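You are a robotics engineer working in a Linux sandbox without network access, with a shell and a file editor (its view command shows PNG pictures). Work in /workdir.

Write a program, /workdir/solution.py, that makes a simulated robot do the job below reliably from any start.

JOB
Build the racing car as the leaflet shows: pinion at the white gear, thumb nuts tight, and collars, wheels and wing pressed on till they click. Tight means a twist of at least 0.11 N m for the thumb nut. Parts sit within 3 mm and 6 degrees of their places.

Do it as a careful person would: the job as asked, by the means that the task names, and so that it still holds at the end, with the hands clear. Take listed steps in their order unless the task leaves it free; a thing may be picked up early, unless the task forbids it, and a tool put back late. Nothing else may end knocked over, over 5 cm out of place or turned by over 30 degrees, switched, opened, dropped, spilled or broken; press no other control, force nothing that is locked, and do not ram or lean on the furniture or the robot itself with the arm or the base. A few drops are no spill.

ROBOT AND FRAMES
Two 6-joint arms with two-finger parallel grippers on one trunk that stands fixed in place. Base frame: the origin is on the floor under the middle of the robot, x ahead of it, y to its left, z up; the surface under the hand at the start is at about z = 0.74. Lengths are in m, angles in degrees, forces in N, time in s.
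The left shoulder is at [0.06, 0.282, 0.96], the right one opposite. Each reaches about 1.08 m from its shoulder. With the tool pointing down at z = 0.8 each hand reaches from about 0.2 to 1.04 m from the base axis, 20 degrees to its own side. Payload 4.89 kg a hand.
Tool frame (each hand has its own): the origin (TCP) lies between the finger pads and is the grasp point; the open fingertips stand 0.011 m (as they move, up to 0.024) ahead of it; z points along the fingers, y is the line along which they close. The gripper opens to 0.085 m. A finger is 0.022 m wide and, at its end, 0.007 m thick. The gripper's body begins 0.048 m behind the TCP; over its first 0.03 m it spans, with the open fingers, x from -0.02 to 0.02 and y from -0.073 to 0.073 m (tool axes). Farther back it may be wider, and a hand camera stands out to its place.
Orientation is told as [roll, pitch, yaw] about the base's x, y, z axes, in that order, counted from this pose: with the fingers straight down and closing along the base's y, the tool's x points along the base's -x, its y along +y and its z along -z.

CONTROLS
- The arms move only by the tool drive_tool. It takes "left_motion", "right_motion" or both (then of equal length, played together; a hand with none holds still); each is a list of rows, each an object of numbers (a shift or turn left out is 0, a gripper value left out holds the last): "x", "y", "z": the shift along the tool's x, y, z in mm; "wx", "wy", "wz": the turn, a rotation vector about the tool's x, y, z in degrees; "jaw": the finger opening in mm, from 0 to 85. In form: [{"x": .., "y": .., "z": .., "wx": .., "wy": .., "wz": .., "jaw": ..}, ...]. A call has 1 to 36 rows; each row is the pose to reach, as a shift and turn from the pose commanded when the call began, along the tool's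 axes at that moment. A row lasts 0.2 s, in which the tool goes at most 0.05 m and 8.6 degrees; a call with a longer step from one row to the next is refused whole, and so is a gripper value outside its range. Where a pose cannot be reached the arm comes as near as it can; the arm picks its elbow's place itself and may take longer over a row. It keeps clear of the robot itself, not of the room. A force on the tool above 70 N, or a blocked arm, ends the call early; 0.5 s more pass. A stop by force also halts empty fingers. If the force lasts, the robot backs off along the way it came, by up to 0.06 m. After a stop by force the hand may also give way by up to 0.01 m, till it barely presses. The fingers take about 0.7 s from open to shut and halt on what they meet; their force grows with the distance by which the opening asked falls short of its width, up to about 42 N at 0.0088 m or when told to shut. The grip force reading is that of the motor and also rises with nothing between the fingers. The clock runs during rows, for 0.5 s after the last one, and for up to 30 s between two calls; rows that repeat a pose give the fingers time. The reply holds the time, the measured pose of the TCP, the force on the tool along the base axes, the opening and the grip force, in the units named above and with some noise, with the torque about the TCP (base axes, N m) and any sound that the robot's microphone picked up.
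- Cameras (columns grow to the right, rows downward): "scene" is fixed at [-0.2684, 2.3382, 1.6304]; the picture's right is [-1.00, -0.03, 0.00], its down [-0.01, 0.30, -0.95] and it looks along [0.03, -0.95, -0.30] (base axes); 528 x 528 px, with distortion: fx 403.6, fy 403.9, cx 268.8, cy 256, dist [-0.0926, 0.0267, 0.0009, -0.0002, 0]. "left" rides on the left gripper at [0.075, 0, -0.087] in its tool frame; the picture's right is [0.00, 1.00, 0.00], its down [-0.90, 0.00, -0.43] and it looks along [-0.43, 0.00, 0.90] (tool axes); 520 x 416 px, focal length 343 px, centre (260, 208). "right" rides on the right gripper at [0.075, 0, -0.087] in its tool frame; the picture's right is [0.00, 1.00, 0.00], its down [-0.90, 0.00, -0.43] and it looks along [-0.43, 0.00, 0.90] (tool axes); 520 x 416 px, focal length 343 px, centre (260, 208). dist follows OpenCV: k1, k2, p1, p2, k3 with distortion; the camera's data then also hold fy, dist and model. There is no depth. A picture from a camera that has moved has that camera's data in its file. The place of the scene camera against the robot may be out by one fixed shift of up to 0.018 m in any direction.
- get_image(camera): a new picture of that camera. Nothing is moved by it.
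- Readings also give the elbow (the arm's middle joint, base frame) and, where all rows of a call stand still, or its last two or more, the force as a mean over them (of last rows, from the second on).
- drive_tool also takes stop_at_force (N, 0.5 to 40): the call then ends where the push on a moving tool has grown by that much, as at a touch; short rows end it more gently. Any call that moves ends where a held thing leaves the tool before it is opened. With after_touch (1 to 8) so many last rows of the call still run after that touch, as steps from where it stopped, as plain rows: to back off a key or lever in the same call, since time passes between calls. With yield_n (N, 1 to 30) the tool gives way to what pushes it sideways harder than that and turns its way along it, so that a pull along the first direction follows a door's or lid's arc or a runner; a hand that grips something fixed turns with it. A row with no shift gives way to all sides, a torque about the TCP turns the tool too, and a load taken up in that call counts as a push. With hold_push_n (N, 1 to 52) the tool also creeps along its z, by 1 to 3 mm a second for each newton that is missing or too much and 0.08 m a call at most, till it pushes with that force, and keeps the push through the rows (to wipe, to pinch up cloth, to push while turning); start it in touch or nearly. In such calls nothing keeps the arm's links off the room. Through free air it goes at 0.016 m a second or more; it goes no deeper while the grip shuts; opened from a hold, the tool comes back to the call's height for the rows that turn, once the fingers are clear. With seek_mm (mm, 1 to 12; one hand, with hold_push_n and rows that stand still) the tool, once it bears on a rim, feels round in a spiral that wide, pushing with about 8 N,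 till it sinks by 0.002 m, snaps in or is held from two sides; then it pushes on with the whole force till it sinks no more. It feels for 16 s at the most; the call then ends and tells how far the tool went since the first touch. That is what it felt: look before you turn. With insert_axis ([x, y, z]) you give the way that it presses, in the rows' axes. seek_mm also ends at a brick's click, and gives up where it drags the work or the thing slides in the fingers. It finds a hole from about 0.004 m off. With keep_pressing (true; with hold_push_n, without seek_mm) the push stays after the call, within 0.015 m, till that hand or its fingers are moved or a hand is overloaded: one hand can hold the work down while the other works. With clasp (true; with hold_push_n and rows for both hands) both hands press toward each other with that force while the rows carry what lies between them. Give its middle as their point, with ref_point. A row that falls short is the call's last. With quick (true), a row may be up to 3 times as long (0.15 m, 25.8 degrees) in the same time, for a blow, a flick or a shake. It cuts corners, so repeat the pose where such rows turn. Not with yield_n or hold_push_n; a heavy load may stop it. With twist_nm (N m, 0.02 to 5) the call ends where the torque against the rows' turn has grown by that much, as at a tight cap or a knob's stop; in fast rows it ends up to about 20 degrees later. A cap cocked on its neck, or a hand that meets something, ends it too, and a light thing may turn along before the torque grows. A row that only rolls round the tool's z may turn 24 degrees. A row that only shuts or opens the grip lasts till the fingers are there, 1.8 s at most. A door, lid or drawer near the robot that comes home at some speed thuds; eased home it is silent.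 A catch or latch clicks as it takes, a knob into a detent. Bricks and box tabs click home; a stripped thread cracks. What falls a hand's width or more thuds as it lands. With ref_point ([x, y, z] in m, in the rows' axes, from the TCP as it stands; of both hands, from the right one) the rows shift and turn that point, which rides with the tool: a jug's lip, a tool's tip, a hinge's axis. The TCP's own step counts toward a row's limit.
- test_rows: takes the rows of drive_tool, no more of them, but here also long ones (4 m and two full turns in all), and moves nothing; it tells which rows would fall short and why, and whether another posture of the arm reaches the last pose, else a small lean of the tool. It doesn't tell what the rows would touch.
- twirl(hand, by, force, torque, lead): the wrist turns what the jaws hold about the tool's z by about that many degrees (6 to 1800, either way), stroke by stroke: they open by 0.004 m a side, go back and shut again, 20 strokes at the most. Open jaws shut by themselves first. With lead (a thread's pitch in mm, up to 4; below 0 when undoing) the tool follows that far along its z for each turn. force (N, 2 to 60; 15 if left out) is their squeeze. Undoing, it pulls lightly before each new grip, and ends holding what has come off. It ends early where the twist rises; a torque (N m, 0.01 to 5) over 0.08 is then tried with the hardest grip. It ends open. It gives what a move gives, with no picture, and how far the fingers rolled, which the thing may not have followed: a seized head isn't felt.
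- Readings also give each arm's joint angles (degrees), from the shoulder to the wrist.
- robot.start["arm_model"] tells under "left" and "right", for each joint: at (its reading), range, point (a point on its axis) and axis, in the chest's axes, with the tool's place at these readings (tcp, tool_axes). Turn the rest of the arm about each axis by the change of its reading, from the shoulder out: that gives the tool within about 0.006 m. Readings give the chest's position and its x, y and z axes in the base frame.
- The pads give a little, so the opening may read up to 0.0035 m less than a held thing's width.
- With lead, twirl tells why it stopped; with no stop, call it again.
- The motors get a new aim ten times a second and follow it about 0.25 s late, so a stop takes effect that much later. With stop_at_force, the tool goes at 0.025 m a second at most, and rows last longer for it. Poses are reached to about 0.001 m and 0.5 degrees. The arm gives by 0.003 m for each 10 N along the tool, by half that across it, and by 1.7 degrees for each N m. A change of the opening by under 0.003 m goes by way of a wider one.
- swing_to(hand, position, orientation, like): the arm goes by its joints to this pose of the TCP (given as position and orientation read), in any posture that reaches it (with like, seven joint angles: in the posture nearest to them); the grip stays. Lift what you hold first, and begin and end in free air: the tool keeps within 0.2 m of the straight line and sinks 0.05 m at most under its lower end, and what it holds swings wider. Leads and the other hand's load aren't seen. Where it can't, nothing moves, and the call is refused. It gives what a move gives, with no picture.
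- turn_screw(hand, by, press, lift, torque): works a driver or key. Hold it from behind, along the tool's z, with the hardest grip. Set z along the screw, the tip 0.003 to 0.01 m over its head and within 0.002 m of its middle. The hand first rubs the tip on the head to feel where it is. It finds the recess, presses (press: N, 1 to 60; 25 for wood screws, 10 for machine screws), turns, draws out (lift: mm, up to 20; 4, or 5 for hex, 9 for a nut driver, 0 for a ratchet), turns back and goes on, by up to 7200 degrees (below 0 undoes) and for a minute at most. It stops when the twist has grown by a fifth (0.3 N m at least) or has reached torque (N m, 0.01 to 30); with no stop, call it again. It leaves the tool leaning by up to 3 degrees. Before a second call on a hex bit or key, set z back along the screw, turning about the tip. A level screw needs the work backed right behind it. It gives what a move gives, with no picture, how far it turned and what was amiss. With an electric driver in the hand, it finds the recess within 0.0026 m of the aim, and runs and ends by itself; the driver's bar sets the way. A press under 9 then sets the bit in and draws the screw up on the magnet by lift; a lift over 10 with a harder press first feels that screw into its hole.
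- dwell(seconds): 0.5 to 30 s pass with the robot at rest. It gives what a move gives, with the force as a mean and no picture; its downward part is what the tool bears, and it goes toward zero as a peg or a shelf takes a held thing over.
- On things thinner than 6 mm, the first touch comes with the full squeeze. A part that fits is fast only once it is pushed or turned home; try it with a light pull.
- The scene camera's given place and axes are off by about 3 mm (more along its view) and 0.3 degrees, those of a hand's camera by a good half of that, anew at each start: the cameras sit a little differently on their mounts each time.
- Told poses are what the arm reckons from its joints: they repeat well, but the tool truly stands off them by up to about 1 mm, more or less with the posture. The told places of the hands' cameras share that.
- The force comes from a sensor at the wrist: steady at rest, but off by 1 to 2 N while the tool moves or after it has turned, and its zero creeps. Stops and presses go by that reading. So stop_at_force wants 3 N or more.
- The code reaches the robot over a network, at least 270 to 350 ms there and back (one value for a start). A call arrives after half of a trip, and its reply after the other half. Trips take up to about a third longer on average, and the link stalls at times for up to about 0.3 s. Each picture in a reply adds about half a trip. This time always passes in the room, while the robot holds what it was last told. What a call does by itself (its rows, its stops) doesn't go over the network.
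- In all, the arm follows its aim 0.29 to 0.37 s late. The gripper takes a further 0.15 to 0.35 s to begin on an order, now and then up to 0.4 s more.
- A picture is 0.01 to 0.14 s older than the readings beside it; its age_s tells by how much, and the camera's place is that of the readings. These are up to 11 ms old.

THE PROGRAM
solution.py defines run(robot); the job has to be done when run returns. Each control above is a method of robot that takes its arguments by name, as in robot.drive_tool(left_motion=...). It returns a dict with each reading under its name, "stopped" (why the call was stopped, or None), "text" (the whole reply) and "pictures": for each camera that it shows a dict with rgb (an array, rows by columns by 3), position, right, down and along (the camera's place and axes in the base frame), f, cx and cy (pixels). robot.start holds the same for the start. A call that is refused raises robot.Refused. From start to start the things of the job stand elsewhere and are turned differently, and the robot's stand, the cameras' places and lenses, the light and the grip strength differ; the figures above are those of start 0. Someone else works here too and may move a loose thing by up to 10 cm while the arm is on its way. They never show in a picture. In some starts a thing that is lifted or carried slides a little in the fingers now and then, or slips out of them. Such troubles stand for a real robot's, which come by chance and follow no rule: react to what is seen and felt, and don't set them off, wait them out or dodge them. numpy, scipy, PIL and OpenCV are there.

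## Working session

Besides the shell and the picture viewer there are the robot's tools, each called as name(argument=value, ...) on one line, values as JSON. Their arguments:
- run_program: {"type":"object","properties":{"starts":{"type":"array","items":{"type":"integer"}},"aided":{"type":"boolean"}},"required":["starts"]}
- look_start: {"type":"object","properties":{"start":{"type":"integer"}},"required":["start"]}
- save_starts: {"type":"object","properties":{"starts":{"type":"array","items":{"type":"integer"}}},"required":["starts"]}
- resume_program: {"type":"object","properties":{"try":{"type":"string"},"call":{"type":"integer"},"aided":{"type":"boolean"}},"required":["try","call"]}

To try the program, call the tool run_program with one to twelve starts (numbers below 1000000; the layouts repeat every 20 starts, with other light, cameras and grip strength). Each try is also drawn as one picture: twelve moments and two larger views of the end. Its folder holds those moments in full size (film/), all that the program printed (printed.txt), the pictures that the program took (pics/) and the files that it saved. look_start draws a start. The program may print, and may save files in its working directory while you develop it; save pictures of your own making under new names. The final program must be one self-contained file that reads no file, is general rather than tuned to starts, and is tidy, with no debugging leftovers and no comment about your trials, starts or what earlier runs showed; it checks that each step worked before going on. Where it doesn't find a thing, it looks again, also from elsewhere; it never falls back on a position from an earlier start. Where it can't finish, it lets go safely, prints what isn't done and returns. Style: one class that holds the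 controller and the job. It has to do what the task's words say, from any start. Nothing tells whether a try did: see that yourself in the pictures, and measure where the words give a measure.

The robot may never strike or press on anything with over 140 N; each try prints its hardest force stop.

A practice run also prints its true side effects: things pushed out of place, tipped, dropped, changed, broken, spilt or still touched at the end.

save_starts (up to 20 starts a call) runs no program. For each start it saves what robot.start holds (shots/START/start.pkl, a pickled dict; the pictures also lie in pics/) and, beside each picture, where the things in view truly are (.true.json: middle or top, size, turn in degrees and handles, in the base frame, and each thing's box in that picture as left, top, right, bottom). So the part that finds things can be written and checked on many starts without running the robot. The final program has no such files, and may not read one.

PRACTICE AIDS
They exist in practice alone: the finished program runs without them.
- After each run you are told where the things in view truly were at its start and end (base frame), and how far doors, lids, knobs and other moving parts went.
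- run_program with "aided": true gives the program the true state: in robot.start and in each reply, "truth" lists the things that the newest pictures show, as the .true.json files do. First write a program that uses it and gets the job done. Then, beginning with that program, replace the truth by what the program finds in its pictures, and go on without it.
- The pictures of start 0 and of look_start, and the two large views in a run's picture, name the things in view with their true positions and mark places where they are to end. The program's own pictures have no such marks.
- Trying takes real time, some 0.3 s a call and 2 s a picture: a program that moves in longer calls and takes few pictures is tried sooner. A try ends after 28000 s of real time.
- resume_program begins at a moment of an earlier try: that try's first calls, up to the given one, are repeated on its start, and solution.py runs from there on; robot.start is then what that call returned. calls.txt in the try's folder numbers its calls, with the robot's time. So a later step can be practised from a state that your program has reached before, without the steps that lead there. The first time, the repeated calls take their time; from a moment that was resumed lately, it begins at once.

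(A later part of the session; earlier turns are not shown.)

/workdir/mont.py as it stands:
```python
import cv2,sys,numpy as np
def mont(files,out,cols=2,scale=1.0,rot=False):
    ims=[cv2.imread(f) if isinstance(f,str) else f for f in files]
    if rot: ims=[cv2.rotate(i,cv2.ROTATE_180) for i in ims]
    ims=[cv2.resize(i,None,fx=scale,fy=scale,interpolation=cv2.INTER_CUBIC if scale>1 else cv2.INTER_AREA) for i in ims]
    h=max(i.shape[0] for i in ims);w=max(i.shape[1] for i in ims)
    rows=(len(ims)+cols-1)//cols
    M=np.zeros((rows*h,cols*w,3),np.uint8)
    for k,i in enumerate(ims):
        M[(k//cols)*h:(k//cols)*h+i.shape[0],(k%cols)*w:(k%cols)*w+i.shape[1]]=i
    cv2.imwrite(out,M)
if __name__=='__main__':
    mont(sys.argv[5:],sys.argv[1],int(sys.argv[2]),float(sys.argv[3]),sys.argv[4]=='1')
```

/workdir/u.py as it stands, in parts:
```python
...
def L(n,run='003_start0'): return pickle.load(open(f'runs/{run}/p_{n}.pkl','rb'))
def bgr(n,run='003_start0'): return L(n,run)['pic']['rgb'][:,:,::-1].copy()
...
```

run_program(starts=[0,1,2,3,4,5,6,7,8,9], aided=true)

```text
start 0: the program ran to its end; ended at 13 s after 9 calls; force stops 0; side effects: none; picture: runs/007_start0/film.png
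truly, at the start (base frame, m): electric motor middle [0.756, 0.263, 0.758], turned -116.0 degrees; steering servo middle [0.684, 0.335, 0.755], turned 44.0 degrees; radio receiver middle [0.795, 0.088, 0.747], turned 12.0 degrees; speed controller middle [0.502, -0.113, 0.75], turned 149.0 degrees; flat battery middle [0.79, -0.158, 0.749], turned 85.0 degrees; battery brace middle [0.829, -0.402, 0.746], turned 160.0 degrees; foam bumper middle [0.886, 0.304, 0.748], turned -54.0 degrees; rear wing middle [0.871, 0.166, 0.753], turned -91.0 degrees; thumb nut middle [0.719, -0.234, 0.745], turned 96.0 degrees; post collar middle [0.699, 0.216, 0.744], turned 159.0 degrees; narrow foam wheel middle [0.562, 0.131, 0.765], turned -151.0 degrees; wide foam wheel middle [0.803, 0.152, 0.765], turned -161.0 degrees; thumb nut middle [0.902, -0.321, 0.745], turned -119.0 degrees; post collar middle [0.668, -0.362, 0.744], turned -175.0 degrees; narrow foam wheel middle [0.561, -0.171, 0.765], turned -10.0 degrees; wide foam wheel middle [0.797, -0.251, 0.765], turned 10.0 degrees
truly, at the end (base frame, m): electric motor middle [0.756, 0.263, 0.758], turned -116.0 degrees; steering servo middle [0.684, 0.335, 0.755], turned 44.0 degrees; radio receiver middle [0.795, 0.088, 0.747], turned 12.0 degrees; speed controller middle [0.502, -0.113, 0.75], turned 149.0 degrees; flat battery middle [0.79, -0.158, 0.749], turned 85.0 degrees; battery brace middle [0.829, -0.402, 0.746], turned 160.0 degrees; foam bumper middle [0.886, 0.304, 0.748], turned -54.0 degrees; rear wing middle [0.871, 0.166, 0.753], turned -91.0 degrees; thumb nut middle [0.719, -0.234, 0.745], turned 96.0 degrees; post collar middle [0.699, 0.216, 0.744], turned 159.0 degrees; narrow foam wheel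 middle [0.562, 0.131, 0.765], turned -151.0 degrees; wide foam wheel middle [0.803, 0.152, 0.765], turned -161.0 degrees; thumb nut middle [0.902, -0.321, 0.745], turned -119.0 degrees; narrow foam wheel middle [0.561, -0.171, 0.765], turned -10.0 degrees; wide foam wheel middle [0.797, -0.251, 0.765], turned 10.0 degrees; chock middle [0.797, -0.251, 0.744], turned -80.0 degrees

start 1: the program ran to its end; ended at 12 s after 9 calls; force stops 0; side effects: none; picture: runs/007_start1/film.png
truly, at the start (base frame, m): electric motor middle [0.684, -0.244, 0.758], turned -66.0 degrees; steering servo middle [0.897, 0.233, 0.755], turned -14.0 degrees; radio receiver middle [0.493, 0.001, 0.747], turned -60.0 degrees; speed controller middle [0.817, -0.391, 0.75], turned -40.0 degrees; flat battery middle [0.484, -0.398, 0.749], turned -122.0 degrees; battery brace middle [0.474, -0.209, 0.746], turned 126.0 degrees; foam bumper middle [0.714, 0.262, 0.748], turned -22.0 degrees; rear wing middle [0.823, 0.12, 0.753], turned -90.0 degrees; thumb nut middle [0.71, -0.376, 0.745], turned -104.0 degrees; post collar middle [0.698, 0.169, 0.744], turned 14.0 degrees; narrow foam wheel middle [0.586, 0.017, 0.765], turned 166.0 degrees; wide foam wheel middle [0.754, 0.152, 0.765], turned -160.0 degrees; thumb nut middle [0.778, -0.498, 0.745], turned -118.0 degrees; post collar middle [0.627, -0.385, 0.744], turned 62.0 degrees; narrow foam wheel middle [0.704, -0.323, 0.765], turned 4.0 degrees; wide foam wheel middle [0.772, -0.262, 0.765], turned -24.0 degrees
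truly, at the end (base frame, m): electric motor middle [0.684, -0.244, 0.758], turned -66.0 degrees; steering servo middle [0.897, 0.233, 0.755], turned -14.0 degrees; speed controller middle [0.817, -0.391, 0.75], turned -40.0 degrees; flat battery middle [0.484, -0.398, 0.749], turned -122.0 degrees; battery brace middle [0.474, -0.209, 0.746], turned 126.0 degrees; foam bumper middle [0.714, 0.262, 0.748], turned -22.0 degrees; rear wing middle [0.823, 0.12, 0.753], turned -90.0 degrees; thumb nut middle [0.71, -0.376, 0.745], turned -104.0 degrees; post collar middle [0.698, 0.169, 0.744], turned 14.0 degrees; narrow foam wheel middle [0.586, 0.017, 0.765], turned 166.0 degrees; wide foam wheel middle [0.754, 0.152, 0.765], turned -160.0 degrees; thumb nut middle [0.778, -0.498, 0.745], turned -118.0 degrees; narrow foam wheel middle [0.704, -0.323, 0.765], turned 4.0 degrees; wide foam wheel middle [0.772, -0.262, 0.765], turned -24.0 degrees; chock middle [0.704, -0.323, 0.744], turned -86.0 degrees; chock middle [0.772, -0.262, 0.744], turned -114.0 degrees

start 2: the program ran to its end; ended at 13 s after 9 calls; force stops 0; side effects: none; picture: runs/007_start2/film.png
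truly, at the start (base frame, m): electric motor middle [0.673, 0.129, 0.758], turned -134.0 degrees; steering servo middle [0.41, 0.092, 0.755], turned 130.0 degrees; radio receiver middle [0.61, 0.293, 0.747], turned 87.0 degrees; speed controller middle [0.525, -0.304, 0.75], turned 58.0 degrees; flat battery middle [0.74, -0.093, 0.749], turned 69.0 degrees; battery brace middle [0.735, -0.34, 0.746], turned -177.0 degrees; foam bumper middle [0.716, 0.368, 0.748], turned 9.0 degrees; rear wing middle [0.773, 0.22, 0.753], turned -90.0 degrees; thumb nut middle [0.646, -0.139, 0.745], turned 110.0 degrees; narrow foam wheel middle [0.498, 0.118, 0.765], turned 152.0 degrees; wide foam wheel middle [0.71, 0.215, 0.765], turned -180.0 degrees; thumb nut middle [0.753, -0.285, 0.745], turned 49.0 degrees; narrow foam wheel middle [0.528, -0.179, 0.765], turned -31.0 degrees; wide foam wheel middle [0.712, -0.202, 0.765], turned 5.0 degrees; chock middle [0.64, 0.215, 0.744], turned -90.0 degrees; chock middle [0.71, 0.215, 0.744], turned -90.0 degrees
truly, at the end (base frame, m): electric motor middle [0.673, 0.129, 0.758], turned -134.0 degrees; steering servo middle [0.41, 0.092, 0.755], turned 130.0 degrees; speed controller middle [0.525, -0.304, 0.75], turned 58.0 degrees; flat battery middle [0.74, -0.093, 0.749], turned 69.0 degrees; battery brace middle [0.735, -0.34, 0.746], turned -177.0 degrees; foam bumper middle [0.716, 0.368, 0.748], turned 9.0 degrees; rear wing middle [0.773, 0.22, 0.753], turned -90.0 degrees; narrow foam wheel middle [0.498, 0.118, 0.765], turned 152.0 degrees; wide foam wheel middle [0.71, 0.215, 0.765], turned -180.0 degrees; thumb nut middle [0.753, -0.285, 0.745], turned 49.0 degrees; narrow foam wheel middle [0.528, -0.179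, 0.765], turned -31.0 degrees; wide foam wheel middle [0.712, -0.202, 0.765], turned 5.0 degrees; chock middle [0.71, 0.215, 0.744], turned -90.0 degrees; chock middle [0.712, -0.202, 0.744], turned -85.0 degrees; rod end middle [0.74, -0.448, 0.761], turned -90.0 degrees; chock middle [0.64, 0.215, 0.744], turned -90.0 degrees

start 3: the program ran to its end; ended at 12 s after 9 calls; force stops 0; side effects: none; picture: runs/007_start3/film.png
truly, at the start (base frame, m): electric motor middle [0.517, 0.301, 0.758], turned -106.0 degrees; steering servo middle [0.432, 0.155, 0.755], turned -136.0 degrees; radio receiver middle [0.857, 0.263, 0.747], turned 107.0 degrees; flat battery middle [0.636, -0.409, 0.749], turned -139.0 degrees; battery brace middle [0.391, -0.176, 0.746], turned 16.0 degrees; foam bumper middle [0.633, 0.349, 0.748], turned -8.0 degrees; rear wing middle [0.766, 0.179, 0.753], turned -92.0 degrees; thumb nut middle [0.814, -0.417, 0.745], turned 103.0 degrees; post collar middle [0.548, 0.188, 0.744], turned -89.0 degrees; narrow foam wheel middle [0.506, 0.095, 0.765], turned -180.0 degrees; wide foam wheel middle [0.7, 0.212, 0.765], turned 172.0 degrees; thumb nut middle [0.709, -0.321, 0.745], turned 24.0 degrees; post collar middle [0.545, -0.241, 0.744], turned -124.0 degrees; narrow foam wheel middle [0.652, -0.232, 0.765], turned -1.0 degrees; wide foam wheel middle [0.73, -0.186, 0.765], turned 7.0 degrees; chock middle [0.506, 0.095, 0.744], turned -90.0 degrees
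truly, at the end (base frame, m): electric motor middle [0.517, 0.301, 0.758], turned -106.0 degrees; steering servo middle [0.432, 0.155, 0.755], turned -136.0 degrees; radio receiver middle [0.857, 0.263, 0.747], turned 107.0 degrees; flat battery middle [0.636, -0.409, 0.749], turned -139.0 degrees; battery brace middle [0.391, -0.176, 0.746], turned 16.0 degrees; foam bumper middle [0.633, 0.349, 0.748], turned -8.0 degrees; rear wing middle [0.766, 0.179, 0.753], turned -92.0 degrees; thumb nut middle [0.814, -0.417, 0.745], turned 103.0 degrees; narrow foam wheel middle [0.506, 0.095, 0.765], turned -180.0 degrees; wide foam wheel middle [0.7, 0.212, 0.765], turned 172.0 degrees; thumb nut middle [0.709, -0.321, 0.745], turned 24.0 degrees; narrow foam wheel middle [0.652, -0.232, 0.765], turned -1.0 degrees; wide foam wheel middle [0.73, -0.186, 0.765], turned 7.0 degrees; chock middle [0.7, 0.212, 0.744], turned -98.0 degrees; chock middle [0.73, -0.186, 0.744], turned -83.0 degrees; chock middle [0.64, 0.165, 0.744], turned -90.0 degrees

start 4: the program ran to its end; ended at 12 s after 9 calls; force stops 0; side effects: none; picture: runs/007_start4/film.png
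truly, at the start (base frame, m): electric motor middle [0.897, -0.208, 0.758], turned -120.0 degrees; steering servo middle [0.574, -0.085, 0.755], turned -15.0 degrees; radio receiver middle [0.678, 0.023, 0.747], turned 157.0 degrees; speed controller middle [0.643, -0.246, 0.75], turned -129.0 degrees; flat battery middle [0.72, -0.182, 0.749], turned -89.0 degrees; battery brace middle [0.824, -0.418, 0.746], turned -108.0 degrees; foam bumper middle [0.577, 0.179, 0.748], turned 2.0 degrees; rear wing middle [0.923, 0.12, 0.753], turned -90.0 degrees; thumb nut middle [0.892, -0.394, 0.745], turned -103.0 degrees; post collar middle [0.672, 0.118, 0.744], turned 177.0 degrees; narrow foam wheel middle [0.616, 0.072, 0.765], turned -144.0 degrees; wide foam wheel middle [0.865, 0.092, 0.765], turned 174.0 degrees; thumb nut middle [0.975, -0.411, 0.745], turned -127.0 degrees; post collar middle [0.732, -0.413, 0.744], turned -2.0 degrees; narrow foam wheel middle [0.738, -0.288, 0.765], turned -5.0 degrees; wide foam wheel middle [0.876, -0.295, 0.765], turned -16.0 degrees
truly, at the end (base frame, m): electric motor middle [0.897, -0.208, 0.758], turned -120.0 degrees; flat battery middle [0.72, -0.182, 0.749], turned -89.0 degrees; battery brace middle [0.824, -0.418, 0.746], turned -108.0 degrees; foam bumper middle [0.577, 0.179, 0.748], turned 2.0 degrees; rear wing middle [0.923, 0.12, 0.753], turned -90.0 degrees; thumb nut middle [0.892, -0.394, 0.745], turned -103.0 degrees; narrow foam wheel middle [0.616, 0.072, 0.765], turned -144.0 degrees; wide foam wheel middle [0.865, 0.092, 0.765], turned 174.0 degrees; thumb nut middle [0.975, -0.411, 0.745], turned -127.0 degrees; post collar middle [0.732, -0.413, 0.744], turned -2.0 degrees; narrow foam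 wheel middle [0.738, -0.288, 0.765], turned -5.0 degrees; wide foam wheel middle [0.876, -0.295, 0.765], turned -16.0 degrees; chock middle [0.738, -0.288, 0.744], turned -95.0 degrees; chock middle [0.876, -0.295, 0.744], turned -106.0 degrees; racing car chassis middle [0.776, -0.09, 0.792], turned -90.0 degrees; chock middle [0.79, 0.115, 0.744], turned -90.0 degrees

start 5: the program ran to its end; ended at 12 s after 9 calls; force stops 0; side effects: none; picture: runs/007_start5/film.png
truly, at the start (base frame, m): electric motor middle [0.488, 0.164, 0.758], turned 20.0 degrees; steering servo middle [0.54, 0.051, 0.755], turned 137.0 degrees; radio receiver middle [0.993, 0.271, 0.747], turned -121.0 degrees; flat battery middle [0.604, -0.318, 0.749], turned 106.0 degrees; battery brace middle [0.815, -0.299, 0.746], turned 174.0 degrees; foam bumper middle [0.614, 0.339, 0.748], turned 168.0 degrees; rear wing middle [0.867, 0.258, 0.753], turned -90.0 degrees; thumb nut middle [0.749, -0.253, 0.745], turned -7.0 degrees; post collar middle [0.669, 0.263, 0.744], turned -120.0 degrees; narrow foam wheel middle [0.712, 0.158, 0.765], turned -177.0 degrees; wide foam wheel middle [0.806, 0.197, 0.765], turned 156.0 degrees; thumb nut middle [0.735, -0.105, 0.745], turned -149.0 degrees; post collar middle [0.461, -0.136, 0.744], turned -17.0 degrees; narrow foam wheel middle [0.758, -0.168, 0.765], turned 18.0 degrees; wide foam wheel middle [0.676, -0.111, 0.765], turned -36.0 degrees; chock middle [0.676, -0.111, 0.744], turned -126.0 degrees
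truly, at the end (base frame, m): electric motor middle [0.488, 0.164, 0.758], turned 20.0 degrees; steering servo middle [0.54, 0.051, 0.755], turned 137.0 degrees; radio receiver middle [0.993, 0.271, 0.747], turned -121.0 degrees; speed controller middle [0.845, -0.378, 0.75], turned -58.0 degrees; flat battery middle [0.604, -0.318, 0.749], turned 106.0 degrees; battery brace middle [0.815, -0.299, 0.746], turned 174.0 degrees; foam bumper middle [0.614, 0.339, 0.748], turned 168.0 degrees; rear wing middle [0.867, 0.258, 0.753], turned -90.0 degrees; thumb nut middle [0.749, -0.253, 0.745], turned -7.0 degrees; narrow foam wheel middle [0.712, 0.158, 0.765], turned -177.0 degrees; wide foam wheel middle [0.806, 0.197, 0.765], turned 156.0 degrees; thumb nut middle [0.735, -0.105, 0.745], turned -149.0 degrees; narrow foam wheel middle [0.758, -0.168, 0.765], turned 18.0 degrees; wide foam wheel middle [0.676, -0.111, 0.765], turned -36.0 degrees; chock middle [0.74, 0.215, 0.744], turned -90.0 degrees; chock middle [0.806, 0.197, 0.744], turned -114.0 degrees

start 6: the program ran to its end; ended at 13 s after 9 calls; force stops 0; side effects: none; picture: runs/007_start6/film.png
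truly, at the start (base frame, m): electric motor middle [0.782, 0.386, 0.758], turned -19.0 degrees; steering servo middle [0.698, 0.489, 0.755], turned -134.0 degrees; radio receiver middle [0.907, 0.443, 0.747], turned -137.0 degrees; speed controller middle [0.634, 0.072, 0.75], turned 32.0 degrees; flat battery middle [0.518, -0.052, 0.749], turned 159.0 degrees; battery brace middle [0.824, -0.185, 0.746], turned -152.0 degrees; foam bumper middle [0.791, 0.479, 0.748], turned 72.0 degrees; rear wing middle [0.873, 0.32, 0.753], turned -90.0 degrees; thumb nut middle [0.922, -0.278, 0.745], turned -28.0 degrees; post collar middle [0.666, 0.298, 0.744], turned -81.0 degrees; narrow foam wheel middle [0.784, 0.232, 0.765], turned 174.0 degrees; wide foam wheel middle [0.812, 0.319, 0.765], turned 177.0 degrees; thumb nut middle [0.957, -0.216, 0.745], turned 21.0 degrees; post collar middle [0.704, -0.114, 0.744], turned -46.0 degrees; narrow foam wheel middle [0.637, 0.004, 0.765], turned 9.0 degrees; wide foam wheel middle [0.848, -0.064, 0.765], turned 12.0 degrees
truly, at the end (base frame, m): electric motor middle [0.782, 0.386, 0.758], turned -19.0 degrees; steering servo middle [0.698, 0.489, 0.755], turned -134.0 degrees; radio receiver middle [0.907, 0.443, 0.747], turned -137.0 degrees; flat battery middle [0.518, -0.052, 0.749], turned 159.0 degrees; battery brace middle [0.824, -0.185, 0.746], turned -152.0 degrees; foam bumper middle [0.791, 0.479, 0.748], turned 72.0 degrees; rear wing middle [0.873, 0.32, 0.753], turned -90.0 degrees; thumb nut middle [0.922, -0.278, 0.745], turned -28.0 degrees; narrow foam wheel middle [0.784, 0.232, 0.765], turned 174.0 degrees; wide foam wheel middle [0.812, 0.319, 0.765], turned 177.0 degrees; thumb nut middle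 [0.957, -0.216, 0.745], turned 21.0 degrees; post collar middle [0.704, -0.114, 0.744], turned -46.0 degrees; narrow foam wheel middle [0.637, 0.004, 0.765], turned 9.0 degrees; wide foam wheel middle [0.848, -0.064, 0.765], turned 12.0 degrees; bump stop middle [0.7, -0.348, 0.746], turned -90.0 degrees; chock middle [0.74, 0.315, 0.744], turned -90.0 degrees

start 7: the program ran to its end; ended at 12 s after 9 calls; force stops 0; side effects: none; picture: runs/007_start7/film.png
truly, at the start (base frame, m): electric motor middle [0.759, 0.381, 0.758], turned 80.0 degrees; steering servo middle [0.582, 0.12, 0.755], turned 85.0 degrees; radio receiver middle [0.518, 0.301, 0.747], turned -91.0 degrees; speed controller middle [0.737, -0.183, 0.75], turned 88.0 degrees; flat battery middle [0.768, -0.102, 0.749], turned 167.0 degrees; battery brace middle [0.742, -0.367, 0.746], turned 156.0 degrees; foam bumper middle [0.726, 0.119, 0.748], turned -159.0 degrees; rear wing middle [0.871, 0.243, 0.753], turned -90.0 degrees; thumb nut middle [0.89, -0.227, 0.745], turned 162.0 degrees; narrow foam wheel middle [0.665, 0.202, 0.765], turned -171.0 degrees; wide foam wheel middle [0.802, 0.248, 0.765], turned 174.0 degrees; thumb nut middle [0.852, -0.379, 0.745], turned -51.0 degrees; post collar middle [0.566, -0.256, 0.744], turned -15.0 degrees; narrow foam wheel middle [0.659, -0.221, 0.765], turned -18.0 degrees; wide foam wheel middle [0.807, -0.235, 0.765], turned -26.0 degrees; chock middle [0.659, -0.221, 0.744], turned -108.0 degrees
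truly, at the end (base frame, m): electric motor middle [0.759, 0.381, 0.758], turned 80.0 degrees; steering servo middle [0.582, 0.12, 0.755], turned 85.0 degrees; speed controller middle [0.737, -0.183, 0.75], turned 88.0 degrees; flat battery middle [0.768, -0.102, 0.749], turned 167.0 degrees; battery brace middle [0.742, -0.367, 0.746], turned 156.0 degrees; foam bumper middle [0.726, 0.119, 0.748], turned -159.0 degrees; rear wing middle [0.871, 0.243, 0.753], turned -90.0 degrees; thumb nut middle [0.89, -0.227, 0.745], turned 162.0 degrees; narrow foam wheel middle [0.665, 0.202, 0.765], turned -171.0 degrees; wide foam wheel middle [0.802, 0.248, 0.765], turned 174.0 degrees; thumb nut middle [0.852, -0.379, 0.745], turned -51.0 degrees; narrow foam wheel middle [0.659, -0.221, 0.765], turned -18.0 degrees; wide foam wheel middle [0.807, -0.235, 0.765], turned -26.0 degrees; chock middle [0.74, 0.215, 0.744], turned -90.0 degrees; chock middle [0.802, 0.248, 0.744], turned -96.0 degrees; chock middle [0.807, -0.235, 0.744], turned -116.0 degrees

start 8: the program ran to its end; ended at 12 s after 9 calls; force stops 0; side effects: none; picture: runs/007_start8/film.png
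truly, at the start (base frame, m): electric motor middle [0.729, 0.317, 0.758], turned -70.0 degrees; steering servo middle [0.919, 0.304, 0.755], turned 165.0 degrees; radio receiver middle [0.743, 0.112, 0.747], turned 27.0 degrees; speed controller middle [1.005, -0.325, 0.75], turned 0.0 degrees; flat battery middle [0.511, -0.196, 0.749], turned -50.0 degrees; battery brace middle [0.774, -0.348, 0.746], turned -179.0 degrees; foam bumper middle [0.647, 0.103, 0.748], turned -4.0 degrees; rear wing middle [0.835, 0.188, 0.753], turned -64.0 degrees; thumb nut middle [0.865, -0.204, 0.745], turned -123.0 degrees; post collar middle [0.625, 0.261, 0.744], turned -46.0 degrees; narrow foam wheel middle [0.546, 0.069, 0.765], turned 146.0 degrees; wide foam wheel middle [0.799, 0.085, 0.765], turned -177.0 degrees; thumb nut middle [0.91, -0.402, 0.745], turned 47.0 degrees; post collar middle [0.593, -0.225, 0.744], turned -148.0 degrees; narrow foam wheel middle [0.623, -0.151, 0.765], turned -20.0 degrees; wide foam wheel middle [0.848, -0.149, 0.765], turned 5.0 degrees
truly, at the end (base frame, m): electric motor middle [0.729, 0.317, 0.758], turned -70.0 degrees; steering servo middle [0.919, 0.304, 0.755], turned 165.0 degrees; radio receiver middle [0.743, 0.112, 0.747], turned 27.0 degrees; speed controller middle [1.005, -0.325, 0.75], turned 0.0 degrees; flat battery middle [0.511, -0.196, 0.749], turned -50.0 degrees; battery brace middle [0.774, -0.348, 0.746], turned -179.0 degrees; foam bumper middle [0.647, 0.103, 0.748], turned -4.0 degrees; rear wing middle [0.835, 0.188, 0.753], turned -64.0 degrees; thumb nut middle [0.865, -0.204, 0.745], turned -123.0 degrees; narrow foam wheel middle [0.546, 0.069, 0.765], turned 146.0 degrees; wide foam wheel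 middle [0.799, 0.085, 0.765], turned -177.0 degrees; thumb nut middle [0.91, -0.402, 0.745], turned 47.0 degrees; narrow foam wheel middle [0.623, -0.151, 0.765], turned -20.0 degrees; wide foam wheel middle [0.848, -0.149, 0.765], turned 5.0 degrees; chock middle [0.74, 0.165, 0.744], turned -90.0 degrees; bump stop middle [0.7, -0.498, 0.746], turned -90.0 degrees

start 9: the program ran to its end; ended at 12 s after 9 calls; force stops 0; side effects: none; picture: runs/007_start9/film.png
truly, at the start (base frame, m): electric motor middle [0.462, 0.072, 0.758], turned 78.0 degrees; steering servo middle [0.686, 0.016, 0.755], turned -8.0 degrees; radio receiver middle [0.601, 0.184, 0.747], turned -164.0 degrees; speed controller middle [0.608, -0.351, 0.75], turned 178.0 degrees; battery brace middle [0.529, -0.471, 0.746], turned -21.0 degrees; foam bumper middle [0.589, 0.281, 0.748], turned -89.0 degrees; rear wing middle [0.744, 0.185, 0.753], turned -4.0 degrees; thumb nut middle [0.733, -0.307, 0.745], turned -170.0 degrees; narrow foam wheel middle [0.548, 0.067, 0.765], turned -179.0 degrees; wide foam wheel middle [0.702, 0.087, 0.765], turned -167.0 degrees; thumb nut middle [0.683, -0.27, 0.745], turned 51.0 degrees; wide foam wheel middle [0.672, -0.329, 0.765], turned 36.0 degrees; chock middle [0.672, -0.329, 0.744], turned -54.0 degrees; chock middle [0.64, 0.115, 0.744], turned -90.0 degrees; chock middle [0.702, 0.087, 0.744], turned -77.0 degrees; chock middle [0.548, 0.067, 0.744], turned -89.0 degrees
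truly, at the end (base frame, m): electric motor middle [0.462, 0.072, 0.758], turned 78.0 degrees; steering servo middle [0.686, 0.016, 0.755], turned -8.0 degrees; radio receiver middle [0.601, 0.184, 0.747], turned -164.0 degrees; battery brace middle [0.529, -0.471, 0.746], turned -21.0 degrees; foam bumper middle [0.589, 0.281, 0.748], turned -89.0 degrees; rear wing middle [0.744, 0.185, 0.753], turned -4.0 degrees; thumb nut middle [0.733, -0.307, 0.745], turned -170.0 degrees; narrow foam wheel middle [0.548, 0.067, 0.765], turned -179.0 degrees; wide foam wheel middle [0.702, 0.087, 0.765], turned -167.0 degrees; thumb nut middle [0.683, -0.27, 0.745], turned 51.0 degrees; wide foam wheel middle [0.672, -0.329, 0.765], turned 36.0 degrees; orange hex driver middle [0.812, 0.52, 0.809], turned -90.0 degrees; racing car leaflet middle [0.888, -0.096, 0.873], turned -87.0 degrees; racing car chassis middle [0.626, -0.09, 0.792], turned -90.0 degrees; chock middle [0.64, 0.115, 0.744], turned -90.0 degrees; chock middle [0.702, 0.087, 0.744], turned -77.0 degrees
```

```bash
ls /workdir/runs
```

```text
002_start0
003_start0
004_start0
007_start0
007_start1
007_start2
007_start3
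007_start4
007_start5
007_start6
007_start7
007_start8
007_start9
```

run_program(starts=[10,11,12,13,14,15,16,17,18,19], aided=true)

```text
start 10: the program ran to its end; ended at 13 s after 9 calls; force stops 0; side effects: none; picture: runs/008_start10/film.png
truly, at the start (base frame, m): electric motor middle [0.607, 0.329, 0.758], turned -77.0 degrees; steering servo middle [0.449, 0.106, 0.755], turned 167.0 degrees; flat battery middle [0.816, -0.418, 0.749], turned 101.0 degrees; battery brace middle [0.65, -0.402, 0.746], turned 54.0 degrees; foam bumper middle [0.751, 0.293, 0.748], turned 156.0 degrees; rear wing middle [0.722, 0.175, 0.753], turned -100.0 degrees; thumb nut middle [0.567, -0.221, 0.745], turned 58.0 degrees; narrow foam wheel middle [0.599, 0.071, 0.765], turned 157.0 degrees; wide foam wheel middle [0.678, 0.067, 0.765], turned 159.0 degrees; thumb nut middle [0.753, -0.224, 0.745], turned -87.0 degrees; post collar middle [0.503, -0.348, 0.744], turned 66.0 degrees; narrow foam wheel middle [0.512, -0.203, 0.765], turned -4.0 degrees; wide foam wheel middle [0.584, -0.165, 0.765], turned -21.0 degrees; chock middle [0.512, -0.203, 0.744], turned -94.0 degrees; chock middle [0.584, -0.165, 0.744], turned -111.0 degrees; racing car chassis middle [0.626, -0.04, 0.792], turned -90.0 degrees
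truly, at the end (base frame, m): electric motor middle [0.607, 0.329, 0.758], turned -77.0 degrees; steering servo middle [0.449, 0.106, 0.755], turned 167.0 degrees; flat battery middle [0.816, -0.418, 0.749], turned 101.0 degrees; battery brace middle [0.65, -0.402, 0.746], turned 54.0 degrees; foam bumper middle [0.751, 0.293, 0.748], turned 156.0 degrees; rear wing middle [0.722, 0.175, 0.753], turned -100.0 degrees; narrow foam wheel middle [0.599, 0.071, 0.765], turned 157.0 degrees; wide foam wheel middle [0.678, 0.067, 0.765], turned 159.0 degrees; thumb nut middle [0.753, -0.224, 0.745], turned -87.0 degrees; narrow foam wheel middle [0.512, -0.203, 0.765], turned -4.0 degrees; wide foam wheel middle [0.584, -0.165, 0.765], turned -21.0 degrees; chock middle [0.64, 0.165, 0.744], turned -90.0 degrees; rod end middle [0.74, -0.498, 0.761], turned -90.0 degrees; orange hex driver middle [0.812, 0.57, 0.809], turned -90.0 degrees; peg block middle [0.74, -0.498, 0.746], turned -90.0 degrees; coil spring middle [0.74, -0.56, 0.777], turned -90.0 degrees

start 11: the program ran to its end; ended at 13 s after 9 calls; force stops 0; side effects: none; picture: runs/008_start11/film.png
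truly, at the start (base frame, m): electric motor middle [0.716, 0.09, 0.758], turned -163.0 degrees; steering servo middle [0.732, 0.254, 0.755], turned -75.0 degrees; radio receiver middle [0.873, 0.272, 0.747], turned 28.0 degrees; speed controller middle [0.593, -0.154, 0.75], turned 8.0 degrees; flat battery middle [0.769, -0.138, 0.749], turned -110.0 degrees; battery brace middle [0.694, -0.386, 0.746], turned -24.0 degrees; foam bumper middle [0.607, 0.232, 0.748], turned -110.0 degrees; rear wing middle [0.8, 0.278, 0.753], turned 105.0 degrees; thumb nut middle [0.664, -0.298, 0.745], turned -25.0 degrees; post collar middle [0.668, 0.326, 0.744], turned -67.0 degrees; narrow foam wheel middle [0.624, 0.109, 0.765], turned 166.0 degrees; wide foam wheel middle [0.753, 0.169, 0.765], turned 179.0 degrees; thumb nut middle [0.848, -0.349, 0.745], turned -151.0 degrees; post collar middle [0.506, -0.219, 0.744], turned 163.0 degrees; narrow foam wheel middle [0.576, -0.257, 0.765], turned -10.0 degrees; wide foam wheel middle [0.676, -0.192, 0.765], turned -4.0 degrees
truly, at the end (base frame, m): electric motor middle [0.716, 0.09, 0.758], turned -163.0 degrees; steering servo middle [0.732, 0.254, 0.755], turned -75.0 degrees; radio receiver middle [0.873, 0.272, 0.747], turned 28.0 degrees; flat battery middle [0.769, -0.138, 0.749], turned -110.0 degrees; battery brace middle [0.694, -0.386, 0.746], turned -24.0 degrees; foam bumper middle [0.607, 0.232, 0.748], turned -110.0 degrees; rear wing middle [0.8, 0.278, 0.753], turned 105.0 degrees; narrow foam wheel middle [0.624, 0.109, 0.765], turned 166.0 degrees; wide foam wheel middle [0.753, 0.169, 0.765], turned 179.0 degrees; thumb nut middle [0.848, -0.349, 0.745], turned -151.0 degrees; narrow foam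 wheel middle [0.576, -0.257, 0.765], turned -10.0 degrees; wide foam wheel middle [0.676, -0.192, 0.765], turned -4.0 degrees; chock middle [0.753, 0.169, 0.744], turned -91.0 degrees; chock middle [0.69, 0.165, 0.744], turned -90.0 degrees; rod end middle [0.79, -0.498, 0.761], turned -90.0 degrees; spring cup middle [0.72, -0.498, 0.746], turned -90.0 degrees

start 12: the program ran to its end; ended at 12 s after 9 calls; force stops 0; side effects: none; picture: runs/008_start12/film.png
truly, at the start (base frame, m): electric motor middle [0.68, 0.148, 0.758], turned -78.0 degrees; steering servo middle [0.857, 0.371, 0.755], turned 97.0 degrees; radio receiver middle [0.79, 0.3, 0.747], turned -13.0 degrees; speed controller middle [0.636, -0.253, 0.75], turned 72.0 degrees; flat battery middle [0.563, -0.025, 0.749], turned -91.0 degrees; battery brace middle [0.739, -0.162, 0.746], turned 92.0 degrees; foam bumper middle [0.506, 0.225, 0.748], turned 148.0 degrees; rear wing middle [0.863, 0.269, 0.753], turned -94.0 degrees; thumb nut middle [0.796, -0.199, 0.745], turned 38.0 degrees; post collar middle [0.612, 0.243, 0.744], turned -158.0 degrees; narrow foam wheel middle [0.67, 0.266, 0.765], turned -179.0 degrees; wide foam wheel middle [0.769, 0.122, 0.765], turned 148.0 degrees; thumb nut middle [0.877, -0.332, 0.745], turned -6.0 degrees; post collar middle [0.673, -0.393, 0.744], turned -15.0 degrees; narrow foam wheel middle [0.647, -0.102, 0.765], turned 13.0 degrees; wide foam wheel middle [0.828, -0.143, 0.765], turned 20.0 degrees
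truly, at the end (base frame, m): electric motor middle [0.68, 0.148, 0.758], turned -78.0 degrees; steering servo middle [0.857, 0.371, 0.755], turned 97.0 degrees; radio receiver middle [0.79, 0.3, 0.747], turned -13.0 degrees; flat battery middle [0.563, -0.025, 0.749], turned -91.0 degrees; battery brace middle [0.739, -0.162, 0.746], turned 92.0 degrees; foam bumper middle [0.506, 0.225, 0.748], turned 148.0 degrees; rear wing middle [0.863, 0.269, 0.753], turned -94.0 degrees; thumb nut middle [0.796, -0.199, 0.745], turned 38.0 degrees; narrow foam wheel middle [0.67, 0.266, 0.765], turned -179.0 degrees; wide foam wheel middle [0.769, 0.122, 0.765], turned 148.0 degrees; thumb nut middle [0.877, -0.332, 0.745], turned -6.0 degrees; narrow foam wheel middle [0.647, -0.102, 0.765], turned 13.0 degrees; wide foam wheel middle [0.828, -0.143, 0.765], turned 20.0 degrees; chock middle [0.74, 0.215, 0.744], turned -90.0 degrees; bump stop middle [0.7, -0.448, 0.746], turned -90.0 degrees; spring cup middle [0.77, -0.448, 0.746], turned -90.0 degrees

start 13: the program ran to its end; ended at 13 s after 9 calls; force stops 0; side effects: none; picture: runs/008_start13/film.png
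truly, at the start (base frame, m): electric motor middle [0.414, 0.272, 0.758], turned -92.0 degrees; steering servo middle [0.605, 0.202, 0.755], turned -94.0 degrees; radio receiver middle [0.407, 0.346, 0.747], turned -66.0 degrees; speed controller middle [0.589, -0.057, 0.75], turned 106.0 degrees; flat battery middle [0.462, -0.237, 0.749], turned -156.0 degrees; battery brace middle [0.744, -0.02, 0.746], turned -89.0 degrees; foam bumper middle [0.626, 0.37, 0.748], turned -87.0 degrees; rear wing middle [0.768, 0.277, 0.753], turned -92.0 degrees; thumb nut middle [0.769, -0.239, 0.745], turned -54.0 degrees; post collar middle [0.531, 0.32, 0.744], turned 63.0 degrees; narrow foam wheel middle [0.523, 0.266, 0.765], turned 141.0 degrees; wide foam wheel middle [0.719, 0.176, 0.765], turned 175.0 degrees; thumb nut middle [0.801, -0.186, 0.745], turned 85.0 degrees; post collar middle [0.649, -0.245, 0.744], turned -92.0 degrees; narrow foam wheel middle [0.521, -0.076, 0.765], turned -31.0 degrees; wide foam wheel middle [0.658, -0.145, 0.765], turned 10.0 degrees
truly, at the end (base frame, m): electric motor middle [0.414, 0.272, 0.758], turned -92.0 degrees; steering servo middle [0.605, 0.202, 0.755], turned -94.0 degrees; radio receiver middle [0.407, 0.346, 0.747], turned -66.0 degrees; flat battery middle [0.462, -0.237, 0.749], turned -156.0 degrees; battery brace middle [0.744, -0.02, 0.746], turned -89.0 degrees; foam bumper middle [0.626, 0.37, 0.748], turned -87.0 degrees; rear wing middle [0.768, 0.277, 0.753], turned -92.0 degrees; thumb nut middle [0.769, -0.239, 0.745], turned -54.0 degrees; narrow foam wheel middle [0.523, 0.266, 0.765], turned 141.0 degrees; wide foam wheel middle [0.719, 0.176, 0.765], turned 175.0 degrees; thumb nut middle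 [0.801, -0.186, 0.745], turned 85.0 degrees; rod end middle [0.74, -0.398, 0.761], turned -90.0 degrees; coil spring middle [0.74, -0.46, 0.777], turned -90.0 degrees; chock middle [0.64, 0.265, 0.744], turned -90.0 degrees; spring cup middle [0.67, -0.398, 0.746], turned -90.0 degrees; peg block middle [0.74, -0.398, 0.746], turned -90.0 degrees

start 14: the program ran to its end; ended at 12 s after 9 calls; force stops 0; side effects: none; picture: runs/008_start14/film.png
truly, at the start (base frame, m): electric motor middle [0.443, 0.054, 0.758], turned 163.0 degrees; steering servo middle [0.671, 0.323, 0.755], turned 77.0 degrees; radio receiver middle [0.869, 0.258, 0.747], turned -142.0 degrees; speed controller middle [0.632, -0.155, 0.75], turned 65.0 degrees; flat battery middle [0.643, -0.24, 0.749], turned -84.0 degrees; battery brace middle [0.562, -0.425, 0.746], turned 88.0 degrees; foam bumper middle [0.601, 0.343, 0.748], turned -103.0 degrees; rear wing middle [0.758, 0.226, 0.753], turned -95.0 degrees; thumb nut middle [0.734, -0.297, 0.745], turned 101.0 degrees; post collar middle [0.587, 0.212, 0.744], turned 53.0 degrees; narrow foam wheel middle [0.442, 0.12, 0.765], turned 146.0 degrees; wide foam wheel middle [0.741, 0.067, 0.765], turned 178.0 degrees; thumb nut middle [0.847, -0.357, 0.745], turned -175.0 degrees; post collar middle [0.501, -0.206, 0.744], turned -99.0 degrees; narrow foam wheel middle [0.501, -0.254, 0.765], turned -17.0 degrees; wide foam wheel middle [0.724, -0.209, 0.765], turned 11.0 degrees
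truly, at the end (base frame, m): electric motor middle [0.443, 0.054, 0.758], turned 163.0 degrees; steering servo middle [0.671, 0.323, 0.755], turned 77.0 degrees; radio receiver middle [0.869, 0.258, 0.747], turned -142.0 degrees; speed controller middle [0.632, -0.155, 0.75], turned 65.0 degrees; flat battery middle [0.643, -0.24, 0.749], turned -84.0 degrees; foam bumper middle [0.601, 0.343, 0.748], turned -103.0 degrees; rear wing middle [0.758, 0.226, 0.753], turned -95.0 degrees; thumb nut middle [0.734, -0.297, 0.745], turned 101.0 degrees; narrow foam wheel middle [0.442, 0.12, 0.765], turned 146.0 degrees; wide foam wheel middle [0.741, 0.067, 0.765], turned 178.0 degrees; thumb nut middle [0.847, -0.357, 0.745], turned -175.0 degrees; narrow foam wheel middle [0.501, -0.254, 0.765], turned -17.0 degrees; wide foam wheel middle [0.724, -0.209, 0.765], turned 11.0 degrees; chock middle [0.724, -0.209, 0.744], turned -79.0 degrees; chock middle [0.64, 0.165, 0.744], turned -90.0 degrees; rod end middle [0.74, -0.498, 0.761], turned -90.0 degrees

start 15: the program ran to its end; ended at 14 s after 9 calls; force stops 0; side effects: none; picture: runs/008_start15/film.png
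truly, at the start (base frame, m): electric motor middle [0.423, 0.168, 0.758], turned 176.0 degrees; steering servo middle [0.967, 0.409, 0.755], turned 75.0 degrees; radio receiver middle [0.57, 0.256, 0.747], turned 79.0 degrees; speed controller middle [0.524, 0.056, 0.75], turned 97.0 degrees; flat battery middle [0.463, -0.033, 0.749], turned 13.0 degrees; battery brace middle [0.892, -0.244, 0.746], turned -2.0 degrees; foam bumper middle [0.613, 0.123, 0.748], turned -120.0 degrees; rear wing middle [0.811, 0.3, 0.753], turned -98.0 degrees; thumb nut middle [0.744, -0.22, 0.745], turned 98.0 degrees; post collar middle [0.494, 0.222, 0.744], turned 68.0 degrees; narrow foam wheel middle [0.626, 0.261, 0.765], turned 176.0 degrees; wide foam wheel middle [0.799, 0.199, 0.765], turned -164.0 degrees; thumb nut middle [0.86, -0.11, 0.745], turned -106.0 degrees; post collar middle [0.679, -0.096, 0.744], turned -110.0 degrees; narrow foam wheel middle [0.641, -0.167, 0.765], turned 32.0 degrees; wide foam wheel middle [0.781, -0.127, 0.765], turned 28.0 degrees
truly, at the end (base frame, m): electric motor middle [0.423, 0.168, 0.758], turned 176.0 degrees; steering servo middle [0.967, 0.409, 0.755], turned 75.0 degrees; radio receiver middle [0.57, 0.256, 0.747], turned 79.0 degrees; speed controller middle [0.524, 0.056, 0.75], turned 97.0 degrees; flat battery middle [0.463, -0.033, 0.749], turned 13.0 degrees; battery brace middle [0.892, -0.244, 0.746], turned -2.0 degrees; foam bumper middle [0.613, 0.123, 0.748], turned -120.0 degrees; rear wing middle [0.811, 0.3, 0.753], turned -98.0 degrees; thumb nut middle [0.744, -0.22, 0.745], turned 98.0 degrees; narrow foam wheel middle [0.626, 0.261, 0.765], turned 176.0 degrees; wide foam wheel middle [0.799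, 0.199, 0.765], turned -164.0 degrees; thumb nut middle [0.86, -0.11, 0.745], turned -106.0 degrees; narrow foam wheel middle [0.641, -0.167, 0.765], turned 32.0 degrees; wide foam wheel middle [0.781, -0.127, 0.765], turned 28.0 degrees; chock middle [0.74, 0.265, 0.744], turned -90.0 degrees; bump stop middle [0.7, -0.398, 0.746], turned -90.0 degrees

start 16: the program ran to its end; ended at 13 s after 9 calls; force stops 0; side effects: none; picture: runs/008_start16/film.png
truly, at the start (base frame, m): electric motor middle [0.713, 0.227, 0.758], turned -137.0 degrees; steering servo middle [0.618, 0.29, 0.755], turned 66.0 degrees; radio receiver middle [0.577, 0.046, 0.747], turned -69.0 degrees; speed controller middle [0.488, -0.28, 0.75], turned -9.0 degrees; flat battery middle [0.482, -0.091, 0.749], turned -146.0 degrees; battery brace middle [0.46, -0.415, 0.746], turned 160.0 degrees; foam bumper middle [0.464, 0.063, 0.748], turned -97.0 degrees; rear wing middle [0.773, 0.12, 0.753], turned -90.0 degrees; thumb nut middle [0.803, -0.359, 0.745], turned -91.0 degrees; narrow foam wheel middle [0.577, 0.171, 0.765], turned 166.0 degrees; wide foam wheel middle [0.703, 0.106, 0.765], turned 152.0 degrees; thumb nut middle [0.751, -0.466, 0.745], turned -49.0 degrees; post collar middle [0.543, -0.325, 0.744], turned -119.0 degrees; narrow foam wheel middle [0.564, -0.254, 0.765], turned -7.0 degrees; wide foam wheel middle [0.68, -0.269, 0.765], turned -23.0 degrees; chock middle [0.564, -0.254, 0.744], turned -97.0 degrees
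truly, at the end (base frame, m): electric motor middle [0.713, 0.227, 0.758], turned -137.0 degrees; steering servo middle [0.618, 0.29, 0.755], turned 66.0 degrees; flat battery middle [0.482, -0.091, 0.749], turned -146.0 degrees; foam bumper middle [0.464, 0.063, 0.748], turned -97.0 degrees; rear wing middle [0.773, 0.12, 0.753], turned -90.0 degrees; thumb nut middle [0.803, -0.359, 0.745], turned -91.0 degrees; narrow foam wheel middle [0.577, 0.171, 0.765], turned 166.0 degrees; wide foam wheel middle [0.703, 0.106, 0.765], turned 152.0 degrees; thumb nut middle [0.751, -0.466, 0.745], turned -49.0 degrees; narrow foam wheel middle [0.564, -0.254, 0.765], turned -7.0 degrees; wide foam wheel middle [0.68, -0.269, 0.765], turned -23.0 degrees; orange hex driver middle [0.812, 0.52, 0.809], turned -90.0 degrees; racing car leaflet middle [0.897, -0.09, 0.873], turned -90.0 degrees; racing car chassis middle [0.626, -0.09, 0.792], turned -90.0 degrees; chock middle [0.703, 0.106, 0.744], turned -118.0 degrees; chock middle [0.64, 0.115, 0.744], turned -90.0 degrees

start 17: the program ran to its end; ended at 13 s after 9 calls; force stops 0; side effects: none; picture: runs/008_start17/film.png
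truly, at the start (base frame, m): electric motor middle [0.536, 0.189, 0.758], turned -56.0 degrees; steering servo middle [0.707, 0.443, 0.755], turned 2.0 degrees; radio receiver middle [0.556, 0.384, 0.747], turned -125.0 degrees; speed controller middle [0.373, 0.015, 0.75], turned -111.0 degrees; flat battery middle [0.69, -0.067, 0.749], turned -17.0 degrees; battery brace middle [0.616, -0.21, 0.746], turned 11.0 degrees; foam bumper middle [0.782, 0.384, 0.748], turned -19.0 degrees; rear wing middle [0.755, 0.228, 0.753], turned -84.0 degrees; thumb nut middle [0.606, -0.286, 0.745], turned 23.0 degrees; narrow foam wheel middle [0.569, 0.29, 0.765], turned -173.0 degrees; wide foam wheel middle [0.654, 0.18, 0.765], turned 175.0 degrees; thumb nut middle [0.776, -0.197, 0.745], turned 28.0 degrees; post collar middle [0.624, -0.339, 0.744], turned 107.0 degrees; narrow foam wheel middle [0.579, -0.137, 0.765], turned 1.0 degrees; wide foam wheel middle [0.694, -0.145, 0.765], turned 3.0 degrees; chock middle [0.569, 0.29, 0.744], turned -83.0 degrees
truly, at the end (base frame, m): electric motor middle [0.536, 0.189, 0.758], turned -56.0 degrees; steering servo middle [0.707, 0.443, 0.755], turned 2.0 degrees; speed controller middle [0.373, 0.015, 0.75], turned -111.0 degrees; flat battery middle [0.69, -0.067, 0.749], turned -17.0 degrees; battery brace middle [0.616, -0.21, 0.746], turned 11.0 degrees; foam bumper middle [0.782, 0.384, 0.748], turned -19.0 degrees; rear wing middle [0.755, 0.228, 0.753], turned -84.0 degrees; narrow foam wheel middle [0.569, 0.29, 0.765], turned -173.0 degrees; wide foam wheel middle [0.654, 0.18, 0.765], turned 175.0 degrees; thumb nut middle [0.776, -0.197, 0.745], turned 28.0 degrees; narrow foam wheel middle [0.579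, -0.137, 0.765], turned 1.0 degrees; wide foam wheel middle [0.694, -0.145, 0.765], turned 3.0 degrees; rod end middle [0.74, -0.398, 0.761], turned -90.0 degrees; coil spring middle [0.74, -0.46, 0.777], turned -90.0 degrees; chock middle [0.64, 0.265, 0.744], turned -90.0 degrees; peg block middle [0.74, -0.398, 0.746], turned -90.0 degrees

start 18: the program ran to its end; ended at 13 s after 9 calls; force stops 0; side effects: none; picture: runs/008_start18/film.png
truly, at the start (base frame, m): electric motor middle [0.575, 0.231, 0.758], turned -133.0 degrees; steering servo middle [0.652, 0.235, 0.755], turned 66.0 degrees; radio receiver middle [0.833, 0.261, 0.747], turned 132.0 degrees; speed controller middle [0.743, -0.147, 0.75], turned 144.0 degrees; flat battery middle [0.649, -0.353, 0.749], turned -58.0 degrees; battery brace middle [0.501, -0.23, 0.746], turned -116.0 degrees; foam bumper middle [0.743, 0.282, 0.748], turned -39.0 degrees; rear wing middle [0.801, 0.133, 0.753], turned -76.0 degrees; thumb nut middle [0.858, -0.395, 0.745], turned 7.0 degrees; post collar middle [0.43, 0.195, 0.744], turned 167.0 degrees; narrow foam wheel middle [0.529, 0.066, 0.765], turned 174.0 degrees; wide foam wheel middle [0.636, 0.081, 0.765], turned -149.0 degrees; thumb nut middle [0.879, -0.298, 0.745], turned 166.0 degrees; post collar middle [0.582, -0.278, 0.744], turned 93.0 degrees; narrow foam wheel middle [0.632, -0.201, 0.765], turned -7.0 degrees; wide foam wheel middle [0.75, -0.262, 0.765], turned 6.0 degrees
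truly, at the end (base frame, m): electric motor middle [0.575, 0.231, 0.758], turned -133.0 degrees; steering servo middle [0.652, 0.235, 0.755], turned 66.0 degrees; radio receiver middle [0.833, 0.261, 0.747], turned 132.0 degrees; speed controller middle [0.743, -0.147, 0.75], turned 144.0 degrees; flat battery middle [0.649, -0.353, 0.749], turned -58.0 degrees; battery brace middle [0.501, -0.23, 0.746], turned -116.0 degrees; foam bumper middle [0.743, 0.282, 0.748], turned -39.0 degrees; rear wing middle [0.801, 0.133, 0.753], turned -76.0 degrees; thumb nut middle [0.858, -0.395, 0.745], turned 7.0 degrees; narrow foam wheel middle [0.529, 0.066, 0.765], turned 174.0 degrees; wide foam wheel middle [0.636, 0.081, 0.765], turned -149.0 degrees; thumb nut middle [0.879, -0.298, 0.745], turned 166.0 degrees; narrow foam wheel middle [0.632, -0.201, 0.765], turned -7.0 degrees; wide foam wheel middle [0.75, -0.262, 0.765], turned 6.0 degrees; chock middle [0.75, -0.262, 0.744], turned -84.0 degrees; chock middle [0.69, 0.165, 0.744], turned -90.0 degrees

start 19: the program ran to its end; ended at 13 s after 9 calls; force stops 0; side effects: none; picture: runs/008_start19/film.png
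truly, at the start (base frame, m): electric motor middle [0.481, 0.391, 0.758], turned 33.0 degrees; steering servo middle [0.47, 0.216, 0.755], turned 23.0 degrees; radio receiver middle [0.711, 0.171, 0.747], turned 53.0 degrees; speed controller middle [0.534, -0.095, 0.75], turned 51.0 degrees; flat battery middle [0.509, 0.063, 0.749], turned 51.0 degrees; battery brace middle [0.689, -0.051, 0.746], turned -177.0 degrees; foam bumper middle [0.582, 0.428, 0.748], turned -62.0 degrees; rear wing middle [0.804, 0.22, 0.753], turned -91.0 degrees; thumb nut middle [0.849, -0.24, 0.745], turned 169.0 degrees; post collar middle [0.488, 0.176, 0.744], turned -98.0 degrees; narrow foam wheel middle [0.571, 0.272, 0.765], turned 159.0 degrees; wide foam wheel middle [0.752, 0.318, 0.765], turned 177.0 degrees; thumb nut middle [0.938, -0.205, 0.745], turned -71.0 degrees; post collar middle [0.597, -0.173, 0.744], turned -160.0 degrees; narrow foam wheel middle [0.661, -0.142, 0.765], turned -18.0 degrees; wide foam wheel middle [0.781, -0.139, 0.765], turned -27.0 degrees
truly, at the end (base frame, m): electric motor middle [0.481, 0.391, 0.758], turned 33.0 degrees; steering servo middle [0.47, 0.216, 0.755], turned 23.0 degrees; radio receiver middle [0.711, 0.171, 0.747], turned 53.0 degrees; speed controller middle [0.534, -0.095, 0.75], turned 51.0 degrees; flat battery middle [0.509, 0.063, 0.749], turned 51.0 degrees; battery brace middle [0.689, -0.051, 0.746], turned -177.0 degrees; foam bumper middle [0.582, 0.428, 0.748], turned -62.0 degrees; rear wing middle [0.804, 0.22, 0.753], turned -91.0 degrees; thumb nut middle [0.849, -0.24, 0.745], turned 169.0 degrees; narrow foam wheel middle [0.571, 0.272, 0.765], turned 159.0 degrees; wide foam wheel middle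 [0.752, 0.318, 0.765], turned 177.0 degrees; thumb nut middle [0.938, -0.205, 0.745], turned -71.0 degrees; narrow foam wheel middle [0.661, -0.142, 0.765], turned -18.0 degrees; wide foam wheel middle [0.781, -0.139, 0.765], turned -27.0 degrees; rod end middle [0.79, -0.398, 0.761], turned -90.0 degrees; chock middle [0.752, 0.318, 0.744], turned -93.0 degrees
```

```bash
cd /workdir && python3 - <<'E'
from u import *
ims=[]
for r in ('008_start10','007_start5'):
  for k in (2,1,0):
    for h in ('left','right'): ims.append(bgr(f's{k}{h}',r))
ims=[ims[i] for i in (0,1,6,7,2,3,8,9,4,5,10,11)]
mont(ims,'v/a.png',4,.9,True)
for r in ('008_start10','008_start17'):
  for k in (0,1):
    for h in ('left','right'): print([(t['name'],t['centre']) for t in L(f's{k}{h}',r)['truth'] if t['name'] in('radio receiver','post collar')] if isinstance(L(f's{k}{h}',r)['truth'],list) else L(f's{k}{h}',r)['truth'].keys())
E
```

```text
[('radio receiver', [0.365, 0.199, 0.747]), ('post collar', [0.355, 0.149, 0.744]), ('post collar', [0.503, -0.348, 0.744])]
[('radio receiver', [0.365, 0.199, 0.747]), ('post collar', [0.355, 0.149, 0.744]), ('post collar', [0.503, -0.348, 0.744])]
[('post collar', [0.503, -0.348, 0.744])]
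[]
[('radio receiver', [0.556, 0.384, 0.747]), ('post collar', [0.468, 0.243, 0.744]), ('post collar', [0.624, -0.339, 0.744])]
[('radio receiver', [0.556, 0.384, 0.747]), ('post collar', [0.468, 0.243, 0.744]), ('post collar', [0.624, -0.339, 0.744])]
[('radio receiver', [0.556, 0.384, 0.747]), ('post collar', [0.624, -0.339, 0.744])]
[('radio receiver', [0.556, 0.384, 0.747]), ('post collar', [0.624, -0.339, 0.744])]
```

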